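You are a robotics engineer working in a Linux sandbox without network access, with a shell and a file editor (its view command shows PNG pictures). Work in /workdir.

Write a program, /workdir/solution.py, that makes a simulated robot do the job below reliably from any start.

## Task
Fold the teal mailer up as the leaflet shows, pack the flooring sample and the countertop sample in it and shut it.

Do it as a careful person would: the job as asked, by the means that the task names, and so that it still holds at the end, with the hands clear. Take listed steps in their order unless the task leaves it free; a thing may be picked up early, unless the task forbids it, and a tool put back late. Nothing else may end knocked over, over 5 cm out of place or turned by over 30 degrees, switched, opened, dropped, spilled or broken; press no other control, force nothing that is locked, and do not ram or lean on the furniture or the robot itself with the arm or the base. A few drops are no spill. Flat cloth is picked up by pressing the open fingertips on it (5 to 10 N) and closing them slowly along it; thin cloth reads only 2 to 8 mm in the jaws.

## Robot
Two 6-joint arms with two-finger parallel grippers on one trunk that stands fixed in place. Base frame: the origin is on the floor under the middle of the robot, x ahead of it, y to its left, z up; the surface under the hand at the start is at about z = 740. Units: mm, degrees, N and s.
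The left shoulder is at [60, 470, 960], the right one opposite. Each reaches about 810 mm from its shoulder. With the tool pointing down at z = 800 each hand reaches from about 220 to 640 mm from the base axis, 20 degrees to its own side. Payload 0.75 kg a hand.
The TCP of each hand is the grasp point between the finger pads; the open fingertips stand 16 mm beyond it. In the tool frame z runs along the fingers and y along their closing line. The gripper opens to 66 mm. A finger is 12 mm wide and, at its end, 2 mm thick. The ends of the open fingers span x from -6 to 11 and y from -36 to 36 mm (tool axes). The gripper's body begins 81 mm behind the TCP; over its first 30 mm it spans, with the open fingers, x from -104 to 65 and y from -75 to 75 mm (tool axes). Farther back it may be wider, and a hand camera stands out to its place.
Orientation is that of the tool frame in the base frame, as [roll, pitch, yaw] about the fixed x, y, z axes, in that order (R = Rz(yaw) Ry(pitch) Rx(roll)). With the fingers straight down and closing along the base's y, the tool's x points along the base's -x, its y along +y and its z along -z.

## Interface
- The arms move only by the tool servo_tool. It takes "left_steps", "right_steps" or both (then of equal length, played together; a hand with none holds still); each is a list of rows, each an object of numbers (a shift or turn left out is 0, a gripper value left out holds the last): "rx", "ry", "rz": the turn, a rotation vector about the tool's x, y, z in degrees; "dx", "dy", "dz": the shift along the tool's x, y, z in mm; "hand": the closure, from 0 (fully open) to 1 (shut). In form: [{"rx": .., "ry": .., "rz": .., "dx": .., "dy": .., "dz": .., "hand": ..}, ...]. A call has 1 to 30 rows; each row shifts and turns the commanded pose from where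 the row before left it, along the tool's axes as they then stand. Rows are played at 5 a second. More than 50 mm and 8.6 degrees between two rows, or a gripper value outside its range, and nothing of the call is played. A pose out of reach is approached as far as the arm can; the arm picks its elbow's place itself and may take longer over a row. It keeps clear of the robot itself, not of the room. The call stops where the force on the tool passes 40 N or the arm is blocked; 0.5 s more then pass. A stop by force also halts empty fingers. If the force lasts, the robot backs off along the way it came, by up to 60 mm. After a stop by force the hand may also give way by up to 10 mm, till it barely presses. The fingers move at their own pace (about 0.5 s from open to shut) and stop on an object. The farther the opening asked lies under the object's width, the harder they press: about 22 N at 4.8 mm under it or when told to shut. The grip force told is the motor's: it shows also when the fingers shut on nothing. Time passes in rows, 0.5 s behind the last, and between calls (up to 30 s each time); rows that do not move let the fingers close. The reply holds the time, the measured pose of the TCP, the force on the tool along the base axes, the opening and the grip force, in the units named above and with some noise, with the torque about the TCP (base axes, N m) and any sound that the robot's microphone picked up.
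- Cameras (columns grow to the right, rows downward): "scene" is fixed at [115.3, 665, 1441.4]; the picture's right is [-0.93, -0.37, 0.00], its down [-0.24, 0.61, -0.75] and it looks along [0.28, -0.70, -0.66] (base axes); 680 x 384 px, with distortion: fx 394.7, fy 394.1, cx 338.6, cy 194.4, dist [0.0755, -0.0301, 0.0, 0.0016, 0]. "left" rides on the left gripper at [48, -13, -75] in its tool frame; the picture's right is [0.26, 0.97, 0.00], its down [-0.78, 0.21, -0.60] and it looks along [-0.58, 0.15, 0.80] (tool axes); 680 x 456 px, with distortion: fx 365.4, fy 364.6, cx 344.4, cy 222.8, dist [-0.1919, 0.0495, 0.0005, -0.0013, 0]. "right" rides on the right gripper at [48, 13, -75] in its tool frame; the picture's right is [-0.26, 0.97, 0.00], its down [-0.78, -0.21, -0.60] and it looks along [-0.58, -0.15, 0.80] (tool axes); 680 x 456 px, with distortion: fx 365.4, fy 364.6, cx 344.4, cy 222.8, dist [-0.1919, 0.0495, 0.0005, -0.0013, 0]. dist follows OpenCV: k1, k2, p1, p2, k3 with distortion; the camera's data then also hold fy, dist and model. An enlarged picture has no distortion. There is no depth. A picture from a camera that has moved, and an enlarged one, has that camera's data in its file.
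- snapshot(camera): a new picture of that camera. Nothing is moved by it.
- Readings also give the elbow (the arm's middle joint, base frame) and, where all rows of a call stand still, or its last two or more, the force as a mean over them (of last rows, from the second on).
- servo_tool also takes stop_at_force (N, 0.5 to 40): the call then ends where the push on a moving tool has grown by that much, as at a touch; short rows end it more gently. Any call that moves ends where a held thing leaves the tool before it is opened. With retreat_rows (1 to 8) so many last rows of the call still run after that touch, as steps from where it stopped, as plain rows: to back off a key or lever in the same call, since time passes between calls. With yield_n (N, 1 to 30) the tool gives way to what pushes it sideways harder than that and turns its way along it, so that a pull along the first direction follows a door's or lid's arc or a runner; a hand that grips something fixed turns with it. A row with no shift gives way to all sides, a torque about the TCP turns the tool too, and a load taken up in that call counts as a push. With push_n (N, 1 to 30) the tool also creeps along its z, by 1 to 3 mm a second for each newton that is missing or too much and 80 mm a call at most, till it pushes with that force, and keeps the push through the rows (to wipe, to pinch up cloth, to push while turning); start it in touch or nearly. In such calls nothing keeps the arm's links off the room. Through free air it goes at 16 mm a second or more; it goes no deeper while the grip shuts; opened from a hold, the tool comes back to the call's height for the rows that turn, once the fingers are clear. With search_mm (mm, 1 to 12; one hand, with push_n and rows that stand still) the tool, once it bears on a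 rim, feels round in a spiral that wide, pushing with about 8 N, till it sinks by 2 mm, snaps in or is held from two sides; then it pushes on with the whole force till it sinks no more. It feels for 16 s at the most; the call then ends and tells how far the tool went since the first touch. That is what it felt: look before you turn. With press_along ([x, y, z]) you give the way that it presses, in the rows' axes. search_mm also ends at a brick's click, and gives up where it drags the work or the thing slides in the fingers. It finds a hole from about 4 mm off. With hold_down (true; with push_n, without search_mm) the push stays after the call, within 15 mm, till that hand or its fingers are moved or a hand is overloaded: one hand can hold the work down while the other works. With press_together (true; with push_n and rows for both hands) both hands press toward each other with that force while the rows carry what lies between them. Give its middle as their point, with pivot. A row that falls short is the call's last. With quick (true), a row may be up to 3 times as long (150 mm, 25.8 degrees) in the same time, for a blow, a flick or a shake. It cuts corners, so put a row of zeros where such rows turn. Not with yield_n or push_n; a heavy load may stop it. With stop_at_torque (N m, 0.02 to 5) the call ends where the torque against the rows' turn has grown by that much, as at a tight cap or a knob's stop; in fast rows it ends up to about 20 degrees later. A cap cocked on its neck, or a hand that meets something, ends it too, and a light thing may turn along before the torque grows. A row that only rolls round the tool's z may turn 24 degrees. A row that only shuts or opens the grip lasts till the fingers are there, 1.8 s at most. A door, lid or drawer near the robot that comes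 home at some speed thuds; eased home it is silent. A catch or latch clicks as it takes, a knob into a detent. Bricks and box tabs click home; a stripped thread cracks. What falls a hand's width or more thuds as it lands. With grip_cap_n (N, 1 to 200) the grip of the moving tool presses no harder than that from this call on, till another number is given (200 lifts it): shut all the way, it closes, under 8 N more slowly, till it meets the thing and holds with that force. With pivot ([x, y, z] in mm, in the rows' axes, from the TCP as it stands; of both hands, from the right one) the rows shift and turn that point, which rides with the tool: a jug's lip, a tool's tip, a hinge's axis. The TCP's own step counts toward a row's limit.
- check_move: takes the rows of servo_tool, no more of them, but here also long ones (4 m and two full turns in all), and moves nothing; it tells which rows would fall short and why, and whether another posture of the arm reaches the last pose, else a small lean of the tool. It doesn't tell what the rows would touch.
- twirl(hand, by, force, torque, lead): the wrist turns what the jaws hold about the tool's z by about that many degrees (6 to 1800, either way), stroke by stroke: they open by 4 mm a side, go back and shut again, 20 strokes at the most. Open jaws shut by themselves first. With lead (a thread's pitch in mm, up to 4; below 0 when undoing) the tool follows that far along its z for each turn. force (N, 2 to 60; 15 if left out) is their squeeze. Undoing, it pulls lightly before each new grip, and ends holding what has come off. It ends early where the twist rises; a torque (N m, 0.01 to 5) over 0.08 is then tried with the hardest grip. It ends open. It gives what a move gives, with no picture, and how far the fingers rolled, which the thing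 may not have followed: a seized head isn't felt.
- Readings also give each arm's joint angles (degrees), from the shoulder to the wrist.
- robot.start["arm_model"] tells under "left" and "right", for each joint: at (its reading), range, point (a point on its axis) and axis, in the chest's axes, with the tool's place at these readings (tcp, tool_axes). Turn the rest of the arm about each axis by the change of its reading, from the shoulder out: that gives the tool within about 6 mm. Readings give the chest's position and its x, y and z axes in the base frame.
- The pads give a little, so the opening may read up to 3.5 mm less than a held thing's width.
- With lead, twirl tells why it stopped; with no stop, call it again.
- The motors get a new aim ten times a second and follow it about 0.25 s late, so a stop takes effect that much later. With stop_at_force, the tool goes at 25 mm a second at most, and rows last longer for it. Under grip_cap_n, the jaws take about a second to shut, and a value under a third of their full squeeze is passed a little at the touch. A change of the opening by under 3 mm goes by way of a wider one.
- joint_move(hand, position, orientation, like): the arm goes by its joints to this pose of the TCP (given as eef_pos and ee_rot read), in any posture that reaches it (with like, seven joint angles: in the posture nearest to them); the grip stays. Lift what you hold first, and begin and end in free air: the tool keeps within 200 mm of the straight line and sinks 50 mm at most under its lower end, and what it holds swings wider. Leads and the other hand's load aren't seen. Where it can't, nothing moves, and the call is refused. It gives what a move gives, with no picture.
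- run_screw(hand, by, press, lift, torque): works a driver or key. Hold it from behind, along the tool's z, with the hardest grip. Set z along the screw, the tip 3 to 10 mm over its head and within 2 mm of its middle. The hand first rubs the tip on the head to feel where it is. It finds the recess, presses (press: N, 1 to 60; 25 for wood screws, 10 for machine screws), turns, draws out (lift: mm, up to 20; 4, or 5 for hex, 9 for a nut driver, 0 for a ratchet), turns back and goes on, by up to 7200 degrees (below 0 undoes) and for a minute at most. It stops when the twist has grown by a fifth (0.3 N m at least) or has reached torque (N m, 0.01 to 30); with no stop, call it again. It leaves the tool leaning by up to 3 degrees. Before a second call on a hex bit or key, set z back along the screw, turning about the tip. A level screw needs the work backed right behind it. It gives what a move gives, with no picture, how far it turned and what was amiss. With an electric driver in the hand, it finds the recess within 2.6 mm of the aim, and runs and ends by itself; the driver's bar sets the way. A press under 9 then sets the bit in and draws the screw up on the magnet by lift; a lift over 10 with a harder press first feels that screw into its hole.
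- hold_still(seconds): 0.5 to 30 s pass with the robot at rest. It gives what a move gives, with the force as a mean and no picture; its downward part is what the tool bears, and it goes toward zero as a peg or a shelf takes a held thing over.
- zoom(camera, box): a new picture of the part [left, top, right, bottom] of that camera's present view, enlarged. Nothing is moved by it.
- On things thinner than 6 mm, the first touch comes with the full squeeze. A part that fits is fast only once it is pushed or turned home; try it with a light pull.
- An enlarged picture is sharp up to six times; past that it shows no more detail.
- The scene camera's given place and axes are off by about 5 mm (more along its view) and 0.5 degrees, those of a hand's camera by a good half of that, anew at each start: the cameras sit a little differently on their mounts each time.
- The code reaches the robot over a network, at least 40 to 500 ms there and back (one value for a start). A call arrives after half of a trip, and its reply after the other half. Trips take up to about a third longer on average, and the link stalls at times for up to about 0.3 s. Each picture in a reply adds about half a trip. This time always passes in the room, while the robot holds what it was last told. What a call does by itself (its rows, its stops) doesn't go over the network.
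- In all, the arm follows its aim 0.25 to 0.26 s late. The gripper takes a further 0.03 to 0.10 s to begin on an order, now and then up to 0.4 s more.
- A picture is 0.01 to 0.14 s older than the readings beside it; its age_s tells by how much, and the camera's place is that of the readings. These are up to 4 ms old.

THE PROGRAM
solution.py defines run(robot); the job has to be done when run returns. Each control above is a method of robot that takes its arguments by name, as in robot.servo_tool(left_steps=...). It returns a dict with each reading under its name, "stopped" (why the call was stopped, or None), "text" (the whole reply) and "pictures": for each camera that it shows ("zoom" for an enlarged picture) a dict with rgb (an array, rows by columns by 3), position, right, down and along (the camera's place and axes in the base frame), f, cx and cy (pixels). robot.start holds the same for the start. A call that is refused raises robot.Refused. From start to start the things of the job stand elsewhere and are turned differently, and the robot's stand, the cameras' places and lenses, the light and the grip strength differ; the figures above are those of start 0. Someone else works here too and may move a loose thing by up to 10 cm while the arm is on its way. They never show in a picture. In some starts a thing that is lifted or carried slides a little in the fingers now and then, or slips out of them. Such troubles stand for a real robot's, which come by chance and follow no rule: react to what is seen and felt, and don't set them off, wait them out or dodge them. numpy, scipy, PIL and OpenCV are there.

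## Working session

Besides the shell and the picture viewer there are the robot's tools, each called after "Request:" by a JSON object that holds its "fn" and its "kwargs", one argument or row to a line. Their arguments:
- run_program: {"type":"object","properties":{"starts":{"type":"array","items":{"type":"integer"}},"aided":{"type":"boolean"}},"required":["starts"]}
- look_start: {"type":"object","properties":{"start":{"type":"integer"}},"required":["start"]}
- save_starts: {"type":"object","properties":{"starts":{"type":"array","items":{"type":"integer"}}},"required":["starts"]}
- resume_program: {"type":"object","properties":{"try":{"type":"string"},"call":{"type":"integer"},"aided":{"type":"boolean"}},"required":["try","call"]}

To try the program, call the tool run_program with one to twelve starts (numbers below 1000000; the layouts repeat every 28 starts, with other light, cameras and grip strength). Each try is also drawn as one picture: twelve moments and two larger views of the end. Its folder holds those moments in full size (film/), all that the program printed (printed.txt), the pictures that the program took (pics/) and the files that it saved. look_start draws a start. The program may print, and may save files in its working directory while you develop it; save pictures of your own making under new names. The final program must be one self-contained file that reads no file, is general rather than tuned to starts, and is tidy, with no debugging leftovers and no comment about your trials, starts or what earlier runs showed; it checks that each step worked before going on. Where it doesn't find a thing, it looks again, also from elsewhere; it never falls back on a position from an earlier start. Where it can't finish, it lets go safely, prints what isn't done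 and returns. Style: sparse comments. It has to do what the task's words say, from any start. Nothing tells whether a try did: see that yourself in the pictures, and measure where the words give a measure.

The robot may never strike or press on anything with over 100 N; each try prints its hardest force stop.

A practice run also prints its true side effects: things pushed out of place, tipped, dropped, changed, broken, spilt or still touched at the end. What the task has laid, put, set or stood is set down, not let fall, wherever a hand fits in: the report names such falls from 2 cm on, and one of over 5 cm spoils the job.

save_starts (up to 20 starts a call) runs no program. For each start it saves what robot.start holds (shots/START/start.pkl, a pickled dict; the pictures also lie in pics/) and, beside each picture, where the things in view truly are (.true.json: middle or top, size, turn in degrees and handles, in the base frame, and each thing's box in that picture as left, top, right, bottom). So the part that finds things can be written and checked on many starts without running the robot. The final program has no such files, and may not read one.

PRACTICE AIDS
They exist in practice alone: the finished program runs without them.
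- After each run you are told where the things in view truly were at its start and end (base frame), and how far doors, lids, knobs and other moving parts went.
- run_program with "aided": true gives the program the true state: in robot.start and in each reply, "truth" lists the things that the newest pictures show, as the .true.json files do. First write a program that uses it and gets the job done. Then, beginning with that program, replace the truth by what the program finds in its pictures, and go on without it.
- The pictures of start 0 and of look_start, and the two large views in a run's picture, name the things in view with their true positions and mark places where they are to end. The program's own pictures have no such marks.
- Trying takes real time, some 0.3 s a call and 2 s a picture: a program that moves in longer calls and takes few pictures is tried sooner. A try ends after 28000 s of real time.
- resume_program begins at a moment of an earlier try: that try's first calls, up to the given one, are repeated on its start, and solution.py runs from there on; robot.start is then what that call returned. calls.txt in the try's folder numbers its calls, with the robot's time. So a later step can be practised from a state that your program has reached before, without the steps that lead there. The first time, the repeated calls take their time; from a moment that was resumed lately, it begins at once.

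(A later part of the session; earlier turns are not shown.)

```bash
cd /workdir && wc -l dev/*.py && ls runs | tail -5
```

```text
    8 dev/a1.py
   12 dev/a2.py
   18 dev/a3.py
   19 dev/a4.py
   22 dev/a5.py
   14 dev/a6.py
    8 dev/a7.py
   20 dev/a8.py
   12 dev/a9.py
   20 dev/b1.py
   22 dev/b2.py
   12 dev/b3.py
   50 dev/dry.py
   23 dev/e1.py
   15 dev/e10.py
   16 dev/e11.py
   19 dev/e2.py
   13 dev/e3.py
   14 dev/e4.py
   16 dev/e5.py
   14 dev/e5b.py
   12 dev/e6.py
   14 dev/e7.py
   14 dev/e8.py
    6 dev/e9.py
   89 dev/geo.py
   54 dev/lib0.py
  144 dev/lib1.py
  167 dev/lib2.py
    7 dev/mk.py
   12 dev/mont.py
   16 dev/ov.py
   28 dev/p1.py
   11 dev/q.py
  104 dev/s1.py
   23 dev/s2.py
    2 dev/s9.py
 1070 total
032_start4
033_start4
034_start4
035_start4
036_start4
```

```bash
cd /workdir && cat dev/lib2.py
```

```text
import numpy as np, cv2, time, pickle
from scipy.spatial.transform import Rotation as Rot
np.set_printoptions(precision=1,suppress=True,linewidth=200)
SIDE={'left':1,'right':-1}
FLANGE=np.array([[0,0,1],[0,1,0],[-1,0,0.]])
def unit(v):
    v=np.asarray(v,float); return v/np.linalg.norm(v)
def rot(axis,deg): return Rot.from_rotvec(unit(axis)*np.radians(deg)).as_matrix()
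def frame(z,x=None,y=None):
    z=unit(z)
    if x is not None:
        x=np.asarray(x,float); x=unit(x-z*(x@z)); y=np.cross(z,x)
    else:
        y=np.asarray(y,float); y=unit(y-z*(y@z)); x=np.cross(y,z)
    return np.c_[x,y,z]
def Rx(a): c,s=np.cos(a),np.sin(a); return np.array([[1,0,0],[0,c,-s],[0,s,c]])
def Ry(a): c,s=np.cos(a),np.sin(a); return np.array([[c,0,s],[0,1,0],[-s,0,c]])
def Rz(a): c,s=np.cos(a),np.sin(a); return np.array([[c,-s,0],[s,c,0],[0,0,1]])
def fk(side,q):
    sg=SIDE[side]; q=np.radians(q)
    R=Rz(-sg*q[0])@Ry(q[1]); p=np.array([60,470*sg,960.])+R@[59.55,0,300]
    R=R@Ry(q[2]-np.pi/2); p=p+R[:,0]*300
    R=R@Rx(-sg*q[3])@Ry(q[4])@Rx(-sg*q[5])
    return p+R[:,0]*199.8,R@FLANGE
def ik(side,p,R,near):
    sg=SIDE[side]
    w=p-R[:,2]*199.8-[60,470*sg,960]; a=np.arctan2(w[1],w[0]); r=np.hypot(w[0],w[1]); L1=np.hypot(59.55,300); off=np.arctan2(59.55,300)
    d=np.hypot(r,w[2]); e=np.arccos(np.clip((d*d-L1*L1-9e4)/(600*L1),-1,1))
    q2=np.arctan2(r,w[2])-np.arctan2(300*np.sin(e),L1+300*np.cos(e))-off; q3=e+off
    M=(Rz(a)@Ry(q2+q3-np.pi/2)).T@R@FLANGE.T
    b=np.arccos(np.clip(M[0,0],-1,1)); a4=np.arctan2(M[1,0],-M[2,0]); a6=np.arctan2(M[0,1],M[0,2])
    c=[np.degrees([-sg*a,q2,q3,-sg*x,y,-sg*z]) for x,y,z in ((a4,b,a6),(a4+np.pi,-b,a6+np.pi))]
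    c=[near+(k-near+180)%360-180 for k in c]
    return min(c,key=lambda k:np.abs(k-near).sum())
def pose(r,h): return np.array(r[h+'_eef_pos'],float), Rot.from_euler('xyz',r[h+'_ee_rot'],degrees=True).as_matrix()
LOG=[]
GIVE=np.array([.2,.2,.16,.8,.42,1.])
TIP=np.array([5.5,0,16.])
def gravity(q):
    q=np.radians(q); a=q[1]+q[2]-np.pi/2
    r1=59.55*np.cos(q[1])+300*np.sin(q[1]); r2=300*np.cos(a); r3=75*(np.cos(a)*np.cos(q[4])-np.sin(a)*np.sin(q[4])*np.cos(q[3]))
    g3=.75*r2/2+.95*(r2+r3)
    return np.array([0,(.48+1.7)*r1+g3,g3,0,0,0])*.00981
def lag(q):
    g=gravity(q); return g*[0,.16,.13,0,0,0],np.array([.2,.42,.2,.22,.3,.25])+.1*np.abs(g)
class Arm:
    def __init__(s,h,r):
        s.h=h; s.tip=TIP.copy(); s.off=np.zeros(6); s.read(r); s.cmd=(pose(r,h)[0]+[0,0,8],np.diag([-1.,1,-1])); s.qc=s.q.copy(); s.qd=s.q.copy(); s.slack=np.zeros(6); s.bias=np.zeros(6); s.load=np.zeros(6); s.grip=1-r[h+'_finger_gap']/66.1; s.grip=float(np.clip(s.grip,0,1))
    def read(s,r):
        s.q=ik(s.h,*pose(r,s.h),np.array(r[s.h+'_joint angles'])[[0,1,3,4,5,6]]); s.F=np.array(r[s.h+'_contact_force']); s.gap=r[s.h+'_finger_gap']
    def true(s,q=None):
        p,R=fk(s.h,(s.q if q is None else q)+s.off); return p+R@s.tip,R
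    def joints(s,p,R): return ik(s.h,p-R@s.tip,R,s.qd+s.off)-s.off
    def jac(s,q=None):
        q=s.q if q is None else q; p=s.true(q)[0]
        return np.array([(s.true(q+d*.01)[0]-p)/np.radians(.01) for d in np.eye(6)]).T
    def rebase(s):
        p=s.true()[0]; s.qd=s.joints(p,s.true(s.qd)[1]); return p
    def resync(s):
        sag,band=lag(s.q); s.cmd=fk(s.h,s.q+s.slack*band-sag+s.load); s.bias=np.zeros(6)
    def row(s,qc=None):
        if qc is None: sag,band=lag(s.qd); qc=s.qd+s.slack*band-sag+s.load+s.bias
        p,R=fk(s.h,qc); p0,R0=s.cmd; d=R0.T@(p-p0); w=np.degrees(Rot.from_matrix(R0.T@R).as_rotvec()); s.cmd=(p,R); s.qc=qc
        return dict(dx=d[0],dy=d[1],dz=d[2],rx=w[0],ry=w[1],rz=w[2],hand=s.grip)
    def rows(s,way,step,turn):
        out=[]; p,R=s.true(s.qd)
        for w in way:
            p1=np.asarray(w[0],float); R1=R if w[1] is None else w[1]
            g0=s.grip; g1=w[2] if len(w)>2 and w[2] is not None else g0
            swing=Rot.align_vectors(R1[:,2],R[:,2])[0].as_rotvec(); twist=Rot.from_matrix((Rot.from_rotvec(swing).as_matrix()@R).T@R1).as_rotvec()[2]
            end=s.qd[5]-SIDE[s.h]*np.degrees(twist); goal=ik(s.h,p1-R1@s.tip,R1,np.r_[s.qd[:5],end])[5]
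            if abs(goal)>180: twist+=2*np.pi*np.sign(goal)*SIDE[s.h]
            n=int(max(1,np.ceil(np.linalg.norm(p1-p)/step),np.ceil(np.degrees(np.hypot(np.linalg.norm(swing),twist))/turn)))
            for t in np.arange(1,n+1)/n:
                q=s.joints(p+(p1-p)*t,Rot.from_rotvec(swing*t).as_matrix()@R@Rz(twist*t)); s.grip=float(g0+(g1-g0)*t)
                load=s.load if len(w)<4 else GIVE*(s.jac(q).T@np.asarray(w[3],float))/1000
                s.slack=np.clip(s.slack+(q-s.qd+(load-s.load)*((load-s.load)*load>0))/.12,-1,1); s.qd=q; s.load=load
                out.append(s.row())
            p,R=p1,R1
        return out
def split(r):
    d=np.array([r.get(k,0) for k in ('dx','dy','dz')]); w=np.array([r.get(k,0) for k in ('rx','ry','rz')]); n=int(max(np.linalg.norm(d)/49,np.linalg.norm(w)/8.5))+1
    T=Rot.from_rotvec(np.radians(w)/n)
    return [dict(zip(('dx','dy','dz','rx','ry','rz'),[*(T**-i).apply(d)/n,*w/n]),hand=r['hand']) for i in range(n)]
class Bot:
    def __init__(s,robot):
        s.n=0; s.z={}; s.robot=robot; s.r=robot.start; s.a={h:Arm(h,s.r) for h in SIDE}
    def play(s,rows,rest=0,**kw):
        rows={h:[x for r in v for x in split(r)] for h,v in rows.items()}
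        n=max(map(len,rows.values()))+rest
        for h in rows: rows[h]+=[dict(hand=s.a[h].grip)]*(n-len(rows[h]))
        for i in range(0,n,30):
            s.n+=1; s.r=s.robot.servo_tool(**{h+'_steps':v[i:i+30] for h,v in rows.items()},**kw)
            extra=[l for l in s.r['text'].split('\n') if not l.startswith(('t:','stop','left_','right_','chest','left joints','right joints'))]
            if s.r['stopped'] or extra: print('  !!',s.r['stopped'],extra)
            assert 'out of reach' not in s.r['text']
            if s.r['stopped']: break
        for h,a in s.a.items():
            a.read(s.r)
            if s.r['stopped'] and h in rows: a.cmd=pose(s.r,h); a.qc=a.q.copy(); a.qd=a.q.copy(); a.slack=np.zeros(6); a.load=np.zeros(6)
        LOG.append(('state',s.n,pickle.dumps(({h:vars(a) for h,a in s.a.items()},s.c,s.M,s.z))))
        LOG.append(('go',{h:a.cmd for h,a in s.a.items()},{k:v for k,v in s.r.items() if k!='pictures'}))
        return s.r
    def go(s,left=None,right=None,step=30,turn=5.5,rest=0,**kw):
        return s.play({h:s.a[h].rows(w,step,turn) for h,w in (('left',left),('right',right)) if w is not None},rest,**kw)
    def settle(s,*hs,tol=.8,n=4):
        for _ in range(n):
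            rows={}
            for h in hs:
                a=s.a[h]
                if np.linalg.norm(a.true()[0]-a.true(a.qd)[0])>tol:
                    e=a.qd-a.q; m=np.abs(e)>.06; same=a.slack*np.sign(e)>.6
                    a.bias=a.bias+e*m*np.where(same,1,.5); a.slack=np.where(m,np.sign(e),a.slack); rows[h]=[a.row()]
            if not rows: break
            s.play(rows)
    def touch(s,h,d=(0,0,-1),far=20,step=1.5,rise=4):
        a=s.a[h]; d=unit(d); p,R=a.true(a.qd); base=[]
        for k in range(1,int(far/step)+1):
            s.go(**{h:[(p+d*k*step,R)]}); f=-a.F@d
            if len(base)>=2 and f>np.median(base[-3:])+rise:
                a.qd=a.q.copy(); return a.true()[0]
            base.append(f)
    def calm(s,h,keep=0):
        s.a[h].slack=s.a[h].slack*keep; s.play({h:[s.a[h].row()]})
    def press(s,h,F):
        s.go(**{h:[(*s.a[h].true(s.a[h].qd),None,F)]})
    def place(s,r):
        m=thing(r,'teal mailer')
        if m and m['tilt']<5: s.c=np.array([*m['centre'][:2],740.]); s.M=rot((0,0,1),m['yaw'])
    def show(s,h,tag=''):
        a=s.a[h]; p,R=a.true(); c,C=a.true(a.qd)
        f=lambda v:'(%s)'%' '.join('%.1f'%x for x in v); print(s.n,tag,h[0],'tip',f(s.local(p)),'e',f(s.M.T@(p-c)),'F',f(s.M.T@a.F),angles(s.r),*(['gap',a.gap] if 1<a.gap<64 else []))
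    def F(s,z,**k): return frame(s.M@z,**{a:s.M@v for a,v in k.items()})
    def local(s,p): return s.M.T@(p-s.c)
    def world(s,u,v,z): return s.c+s.M@[u,v,z]
    def snap(s,cam,tag=''):
        s.n+=1; r=s.robot.snapshot(camera=cam); LOG.append(('pic',tag,cam,r['pictures'][cam],{k:v for k,v in s.r.items() if k!='pictures'},r.get('truth'))); return r
    def zoom(s,cam,box,tag=''):
        s.n+=1; r=s.robot.zoom(camera=cam,box=[int(b) for b in box]); LOG.append(('zoom',tag,cam,r['pictures']['zoom'],{k:v for k,v in s.r.items() if k!='pictures'},r.get('truth'))); return r
    def watch(s,P=None,size=330):
        c=s.robot.start['pictures'].get('scene',SCENE) if 'pictures' in s.robot.start else SCENE
        q=np.array([c['right'],c['down'],c['along']])@((s.world(0,30,40) if P is None else P)-c['position']); x,y=q[:2]/q[2]*c['f']+[c['cx'],c['cy']]; w=size/2/q[2]*c['f']
        r=s.zoom('scene',[max(0,x-w),max(0,y-w*.6),min(679,x+w),min(383,y+w*.6)]); print('   ',angles(r)); return r
SCENE=None
def angles(r):
    T=r.get('truth') or []; m=thing(r,'teal mailer')
    short=lambda n:''.join(w[0] for w in n.split()[2:])+('g' if n.endswith('wing') else '')
    return ('M%d,%d,%d/%d/%d '%(*m['centre'],m['yaw'],m['tilt']) if m else '')+' '.join(sorted(f"{short(t['name'])}={t['now']:.0f}" for t in T if 'now' in t and 'mailer' in t['name'] and abs(t['now'])>.5))
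def thing(r,name):
    for t in r.get('truth') or []:
        if t['name']==name: return t
def start4(robot):
    global SCENE
    SCENE=dict(SCENE4)
    b=Bot(robot); b.c=np.array([339,38,740.]); b.M=rot((0,0,1),-88.8)
    b.a['left'].off=np.array([1.1,.4,-.6,-1.9,-.6,-.2]); b.a['right'].off=np.array([-.4,1.1,-1.1,0,1.4,-3.7])
    if RESUME:
        b.n,st=RESUME; A,b.c,b.M,b.z=pickle.loads(st)
        for h in A: vars(b.a[h]).update(A[h])
    return b
RESUME=None
def run(robot):
    t0=time.time()
    try: main(robot)
    except Exception as e: import traceback; print('FAIL',repr(e),[(f.name,f.lineno) for f in traceback.extract_tb(e.__traceback__)][2:])
    finally: print('real',round(time.time()-t0)); pickle.dump(LOG,open('log.pkl','wb'))
SCENE4={k:np.array(v) for k,v in {'position': [249.2, -635.4, 1550.5], 'right': [0.9766, -0.2153, 0.0], 'down': [-0.1613, -0.7319, -0.662], 'along': [0.1425, 0.6465, -0.7495], 'f': 371.8, 'cx': 338.6, 'cy': 194.4} .items()}
```

```bash
cd /workdir && cat dev/s1.py dev/s2.py dev/mk.py dev/dry.py
```

```text
DRY=False
HAND={1:'right',-1:'left'}
UP=np.array([0,0,1.]); FREE=(0,0,0)
def cs(a): return np.cos(np.radians(a)),np.sin(np.radians(a))
def ang(b,name):
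    t=thing(b.r,'teal mailer '+name); return t['now'] if t else -99
def land(b,force=8,step=2.5,**start):
    go=dict(start); k=0
    P={h:b.a[h].true(b.a[h].qd) for h in start}
    while go and k<10:
        k+=1; z={h:b.a[h].true()[0][2] for h in go}
        b.go(**{h:[(P[h][0]-UP*k*step,P[h][1])] for h in go})
        go={h:1 for h in go if k==1 or z[h]-b.a[h].true()[0][2]>.45*step}
    b.go(**{h:[(b.a[h].rebase(),None,None,-force*UP)] for h in start})
def holdpose(b,s,lean=30):
    c,n=cs(lean); return frame((0,s*n,-c),x=(-1,0,0))
def leaning(b,s,lean):
    c,n=cs(lean); return b.F((-s*n,0,-c),x=(0,-1,0))
def hold(b,spots,force=18,lean=30,pose=holdpose):
    for s in spots: b.a[HAND[s]].tip=TIP.copy()
    b.go(**{HAND[s]:[(b.world(*uv,90),pose(b,s,lean),1,FREE),(b.world(*uv,7),None)] for s,uv in spots.items()})
    land(b,force,**{HAND[s]:1 for s in spots})
    if force>10:
        for s in spots: b.calm(HAND[s])
def lift(b,*hs,z=90):
    w={}
    for h in hs:
        p,R=b.a[h].true(b.a[h].qd); w[h]=[(p+3*UP,R,None,FREE),(np.array((p[0],p[1],740+z)),R)]
    b.go(**w)
def park(b,s,x=330,y=230,z=900):
    b.a[HAND[s]].tip=TIP.copy(); b.go(**{HAND[s]:[((x,-s*y,z),holdpose(b,s,20),None,FREE)]})
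def drag(b,c,yaw):
    for _ in range(3):
        if np.linalg.norm(b.c[:2]-c)<10 and abs(np.degrees(np.arctan2(b.M[1,0],b.M[0,0]))-yaw)<4: return
        slide(b,c,yaw)
def slide(b,c,yaw,v=35):
    hold(b,{1:(125,v),-1:(-125,v)},9,15)
    uv={h:b.local(b.a[h].true()[0]) for h in SIDE}; y0=np.degrees(np.arctan2(b.M[1,0],b.M[0,0])); c0=b.c; c=np.array([*c,740.])
    n=int(2+abs(yaw-y0)/8)
    b.go(**{h:[(c0+(c-c0)*t+rot(UP,y0+(yaw-y0)*t)@uv[h],None,None,-9*UP) for t in np.arange(1,n+1)/n] for h in SIDE},step=10)
    lift(b,'left','right'); b.c=c; b.M=rot(UP,yaw); b.place(b.r); print(b.n,'drag',angles(b.r))
FLAP={'tuck flap':(1,(42,231),(0,1),59,0),'front wall':(1,(55,-56.6),(0,-1),65,0)}
for s,w in HAND.items():
    FLAP.update({w+' lid wing':(s,(s*81.8,186),(s,0),54.7,0),w+' back ear':(s,(s*90,82),(s,0),50.2,0),w+' inner wall':(s,(s*165,0),(s,0),61,0)})
def strain(a,p,R):
    q=ik(a.h,p,R,np.array([40,30,70,0,60,60.])); d=np.linalg.norm(p-R[:,2]*199.8-[60,470*SIDE[a.h],960])
    return (max(0,d-540)/15)**2+(max(0,30-q[4])/8)**2+(max(0,abs(q[5])-150)/15)**2
class Flap:
    def __init__(f,b,name,lean=0,m=1):
        s,H,n,f.L,_=FLAP[name]; f.h=HAND[s]; f.H=b.world(*H,0); f.n=b.M@[*n,0]
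        side=b.M@((0,-1,0) if n[0] else (s,0,0)); c,k=cs(lean)
        f.R0=frame(-c*UP-k*side,x=m*side); f.sg=np.sign(f.R0[:,1]@f.n); f.x=5.5+5*m*np.sign(lean); f.lean=lean
    @staticmethod
    def best(b,name,keys,prefer=0,m=1):
        def cost(f):
            a=b.a[f.h]; return max(strain(a,f.at(x,0)-f.R(t)@[5.5,f.sg*33,16],f.R(t)) for x,t in keys(f.L))
        return min(((cost(f)+((k-prefer)/20)**2,k,f) for k in range(-20,41,5) for f in [Flap(b,name,k,m)]),key=lambda c:c[:2])[2]
    def R(f,tilt): return rot(np.cross(UP,f.n),tilt)@f.R0
    def at(f,a,z): return f.H+a*f.n+z*UP
def pry(b,name,top=30,cap=11,down=21,push=4):
    b.place(b.r); f=Flap.best(b,name,lambda L:[(L+5,6),(L-5,-top)]); h=f.h; a=b.a[h]; edge=np.array([f.x,f.sg*33,16]); a.tip=edge; load=-down*UP
    b.go(**{h:[(f.at(f.L+4,70),f.R(6),0,FREE),(f.at(f.L+4,b.z.get(h,0)+4),None)]}); land(b,15,**{h:1}); E=a.true()[0]
    b.go(**{h:[(a.rebase(),f.R(2.6),0,-15*UP)]}); a.tip=edge*[1,-1,1]; P=a.true(a.qd)[0]
    b.go(**{h:[(P,f.R(-2),0,-15*UP)]}); P=a.true()[0]; err=np.degrees((P[2]-E[2]-2.6)/67)
    b.go(**{h:[(a.rebase(),f.R(2+err),0,load)]})
    P=a.true(a.qd)[0]; b.go(**{h:[(P-f.n*(k+2),None,k/33,load-push*f.n) for k in range(8)]+[(P-f.n*9,None,1)]},rest=2,grip_cap_n=cap); g=a.gap; pass
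    a.tip=np.array([f.x,-f.sg*(g/2+1),16]); P=a.rebase(); out=[]
    for t in ((top/3,top*2/3,top) if SLOW else (top,)):
        b.go(**{h:[(P,f.R(-t),1,load-push*f.n)]},turn=2.5,rest=(t==top)*10); out.append('%.0f g%.1f'%(ang(b,name),a.gap))
    b.go(**{h:[(P,None,0,-3*UP),(P,None,0,FREE),(P+15*UP,None),(P+80*UP,f.R(0))]})
    b.z[name]=b.z[h]=E[2]-740
    print(b.n,name,f.lean,'z %.1f err %.1f gap %.1f'%(E[2]-740,err,g),out,angles(b.r)); assert DRY or ang(b,name)>3
SLOW=True
def crease(length,t,r): return .074*length*(min(t,12)+.38*max(0,t-12))/r
CREASE={'tuck flap':154,'front wall':180,'left lid wing':109,'right lid wing':109,'left back ear':60,'right back ear':60}
def fold(b,name,wait,tilt=8,lean=0,end=176):
    b.place(b.r); f=Flap.best(b,name,lambda L:[(L+6,tilt),(12-L,tilt)],lean,-1 if lean else 1); h=f.h; a=b.a[h]; a.tip=np.array([f.x,f.sg*33,16]); L=f.L; z=b.z[name]; R=f.R(tilt); c,k=cs(tilt); r=L-12
    arc=lambda t,r=r:f.at(r*cs(t)[0],z+2+r*cs(t)[1])
    push=lambda t:crease(CREASE[name],t,r)*(UP*cs(t)[0]-f.n*cs(t)[1])
    way=[(f.at(L*cs(t)[0]-3-12*k,z+max(2,L*cs(t)[1]-12*c)),R,0,-f.n*crease(CREASE[name],t,r)*(t>10)) for t in range(10,76-tilt,8)]+[(arc(t),R,0,push(t)) for t in np.linspace(85-tilt,end,10)]
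    b.go(**{h:[(f.at(L+7,80),R,0,FREE),(f.at(L+7,z+3),R)]})
    b.go(**{h:way},step=10); t=ang(b,name); b.show(h,'flat')
    b.n+=1; b.r=b.robot.hold_still(seconds=wait); t1=ang(b,name)
    b.go(**{h:[(arc(t),R,0,push(t)*max(0,t-110)/70) for t in range(end-16,79,-15)]+[(arc(75,L+8),R,0,FREE),(arc(80,L+45),R)]},step=20)
    print(b.n,name,f.lean,'flat %.0f %.0f'%(t,t1),angles(b.r)); assert DRY or t>100
def s_drag1(b): b.place(b.r); drag(b,(260,-15),-106); park(b,-1)
def s_pryR(b):
    pry(b,'right lid wing'); pry(b,'right back ear',cap=8)
def s_pryT(b): pry(b,'tuck flap')
def s_foldR(b):
    b.place(b.r); hold(b,{-1:(-60,-10)},20); fold(b,'right back ear',5); lift(b,'left',z=20); hold(b,{-1:(-65,85)},20); fold(b,'right lid wing',8); lift(b,'left')
def s_foldT(b):
    b.place(b.r); hold(b,{-1:(-45,156)},22,32); fold(b,'tuck flap',8,2,lean=20); lift(b,'left'); park(b,-1)
def s_drag2(b): b.place(b.r); drag(b,(345,20),-64); park(b,1)
def s_pryL(b):
    pry(b,'left lid wing'); pry(b,'left back ear',cap=8)
def s_foldL(b):
    b.place(b.r); hold(b,{1:(60,-10)},20); fold(b,'left back ear',5); lift(b,'right',z=20); hold(b,{1:(45,45)},20); fold(b,'left lid wing',8); b.watch(); lift(b,'right')
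def s_pryF(b): park(b,-1); pry(b,'front wall',22,12,23,6)
def s_foldF(b): b.place(b.r); hold(b,{-1:(-45,22)},30,32,leaning); fold(b,'front wall',8,5,lean=15,end=146); lift(b,'left')
def steps(robot,*names):
    b=start4(robot)
    for n in names: print('==',n,'from call',b.n); globals()['s_'+n](b)
    print('== end',b.n)
def s_drag3(b): b.place(b.r); drag(b,(335,0),-90)
def grip(b,h,value,cap=200,rest=3):
    b.a[h].grip=float(value); b.play({h:[b.a[h].row()]},rest=rest,grip_cap_n=cap)
def across(b,s,lean,tilt=0):
    c,k=cs(lean); return rot(b.M[:,0],tilt)@b.F((-s*k,0,-c),x=(-s,0,0))
def wallhold(b,s,u,tilt=5):
    h=HAND[s]; a=b.a[h]; a.tip=TIP.copy(); R=across(b,s,28,tilt); c,k=cs(tilt); P=b.world(u,-56.6-42*k,b.z[h]+42*c)
    b.go(**{h:[(P+60*UP-R[:,2]*30,R,.35,FREE),(P-R[:,2]*35,R),(P,R)]}); grip(b,h,1)
    b.go(**{h:[(a.rebase(),None,1,-16*UP)]}); b.calm(h); b.show(h,'wall')
def letgo(b,h,value=.4,far=60):
    a=b.a[h]; p,R=a.true(a.qd); b.go(**{h:[(p,R,None,FREE),(p,R,value),(p,R),(p,R),(p-R[:,2]*far,R)]})
def frontear(b,s):
    b.place(b.r); h=HAND[s]; a=b.a[h]; a.tip=TIP.copy(); R=across(b,s,15,4); r=35; z=b.z[h]+28
    def at(t,gap=None,dz=0):
        u,v=r*np.array(cs(t)); gap=max(0,v+10) if gap is None else gap
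        return b.world(s*(90+u),-59+v-gap/2,z+dz),R,1-gap/66
    b.go(**{h:[(*at(-70,0,70),FREE),at(-70)]})
    for ts in ((-55,-40,-25,-10,5,20,35,50),(60,75,90,105),(120,130,140)):
        b.go(**{h:[(*at(t),crease(60,max(0,t),r)*(b.M@[-s*cs(t)[1],cs(t)[0],0])*(t<125)) for t in ts]},step=12); b.show(h,'ear')
    b.go(**{h:[at(150,20),at(162,10),(at(180,0)[0]+b.M@[0,1.5,0],R,1)]},rest=25); b.show(h,'pinch')
    b.go(**{h:[at(160,18),at(140),at(120),at(100),at(85),at(85,None,70)]},step=15); b.show(h,'done')
def s_earR(b): b.place(b.r); wallhold(b,-1,-45); frontear(b,1); letgo(b,'left'); b.watch()
def s_earL(b): b.place(b.r); park(b,-1); wallhold(b,1,40); frontear(b,-1); letgo(b,'right'); b.watch()
import sys,pickle,glob
src=open('dev/lib2.py').read()+''.join(open(f).read() for f in sorted(glob.glob('dev/s[0-9].py')))
src+=f"def main(robot): steps(robot,*{sys.argv[1].split(',')})\n"
if len(sys.argv)>2:
    d=glob.glob(f'runs/{int(sys.argv[2]):03d}_*')[0]; st=[l for l in pickle.load(open(d+'/log.pkl','rb')) if l[0]=='state' and l[1]<=int(sys.argv[3])][-1]
    src+=f'RESUME=({int(sys.argv[3])},{st[2]!r})\n'; print(d,st[1])
open('solution.py','w').write(src)
"""python3 dev/dry.py : run solution.py on a kinematic fake; prints per step the least margins"""
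import sys,pickle,numpy as np,builtins
sys.path.insert(0,'.'); import solution as S
from scipy.spatial.transform import Rotation as Rot
st=pickle.load(open('shots/4/start.pkl','rb'))
RANGE={h:np.array(st['arm_model'][h]['range'])[[0,1,3,4,5,6]] for h in S.SIDE}
def grid(x,y,z): return np.array([[a,b,c] for a in np.linspace(*x) for b in np.linspace(*y) for c in np.linspace(*z)])
BODY=np.r_[grid((-20,25,3),(-75,75,7),(-111,-81,2)),grid((-104,65,8),(-30,30,3),(-111,-81,2)),grid((-40,40,3),(-35,35,3),(-230,-111,5))]
class Fake:
    def __init__(s):
        s.start=dict(st); s.start['truth']=[]; s.cmd={}; s.q={}; s.g={}; s.m={}; s.t=0; s.calls=0
    def attach(s,b):
        s.b=b
        for h,a in b.a.items(): s.cmd[h]=a.cmd; s.q[h]=a.q.copy(); s.g[h]=a.grip
    def note(s,k,v):
        if v<s.m.get(k,(1e9,))[0]: s.m[k]=(v,s.b.n)
    def reply(s):
        r=dict(stopped=None,text='t:',truth=[],pictures={'zoom':None,'left':None,'right':None,'scene':None})
        for h in S.SIDE:
            p,R=S.fk(h,s.q[h]); r[h+'_eef_pos']=p; r[h+'_ee_rot']=Rot.from_matrix(R).as_euler('xyz',degrees=True); r[h+'_joint angles']=np.insert(s.q[h],2,0); r[h+'_contact_force']=np.zeros(3); r[h+'_finger_gap']=66*(1-s.g[h]) if s.g[h]<1 or not s.cap else 60.
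        return r
    cap=False
    def servo_tool(s,left_steps=None,right_steps=None,**kw):
        s.calls+=1; s.cap=kw.get('grip_cap_n',200)<10; W={h:w for h,w in (('left',left_steps),('right',right_steps)) if w}
        for i in range(len(next(iter(W.values())))):
            s.t+=.2
            for h,w in W.items():
                r=w[i]; p,R=s.cmd[h]; d=np.array([r.get(k,0) for k in ('dx','dy','dz')]); t=np.array([r.get(k,0) for k in ('rx','ry','rz')])
                s.note('row',min(50-np.linalg.norm(d),(8.6-np.linalg.norm(t))*5))
                p=p+R@d; R=R@Rot.from_rotvec(np.radians(t)).as_matrix(); s.cmd[h]=(p,R); s.g[h]=r.get('hand',s.g[h]); a=s.b.a[h]
                s.note(h[0]+'reach',603-np.linalg.norm(p-R[:,2]*199.8-[60,470*S.SIDE[h],960]))
                q=S.ik(h,p,R,s.q[h]); s.note(h[0]+'dq',25-np.abs(q-s.q[h]).max()); lim=np.minimum(q-RANGE[h][:,0],RANGE[h][:,1]-q); s.note(h[0]+'lim%d'%(lim.argmin()+1),lim.min()); s.note(h[0]+'q5',abs(q[4]))
                q=q+S.lag(q)[0]-a.slack*S.lag(q)[1]-a.load; P,Q=a.true(q)
                if P[2]<740: q=a.joints(P+[0,0,740-P[2]],Q)
                s.q[h]=q
            B={}
            for h in S.SIDE:
                p,R=S.fk(h,s.q[h]+s.b.a[h].off); B[h]=p+BODY@R.T
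                s.note(h[0]+'low',B[h][:,2].min()-740); s.note(h[0]+'plate',np.maximum(B[h][:,0]-178,B[h][:,2]-833).min())
            s.note('hands',np.linalg.norm(B['left'][:,None]-B['right'],axis=2).min())
        return s.reply()
    def hold_still(s,seconds): s.t+=seconds; return s.reply()
    def zoom(s,**k): return s.reply()
    snapshot=zoom
f=Fake(); real=builtins.print
b=S.start4(f); f.attach(b); S.print=lambda *a,**k:None; S.DRY=True
LIM=dict(reach=25,dq=5,lim=12,q5=15,low=35,plate=20,hands=35,row=0)
for n in sys.argv[1].split(','):
    f.m={}; t=f.t; c=b.n; getattr(S,'s_'+n)(b)
    real(n,'calls',c,b.n,'%.0fs'%(f.t-t),' '.join('%s=%.0f@%d'%(k,*v) for k,v in f.m.items() if v[0]<[x for j,x in LIM.items() if j in k][0]))
```

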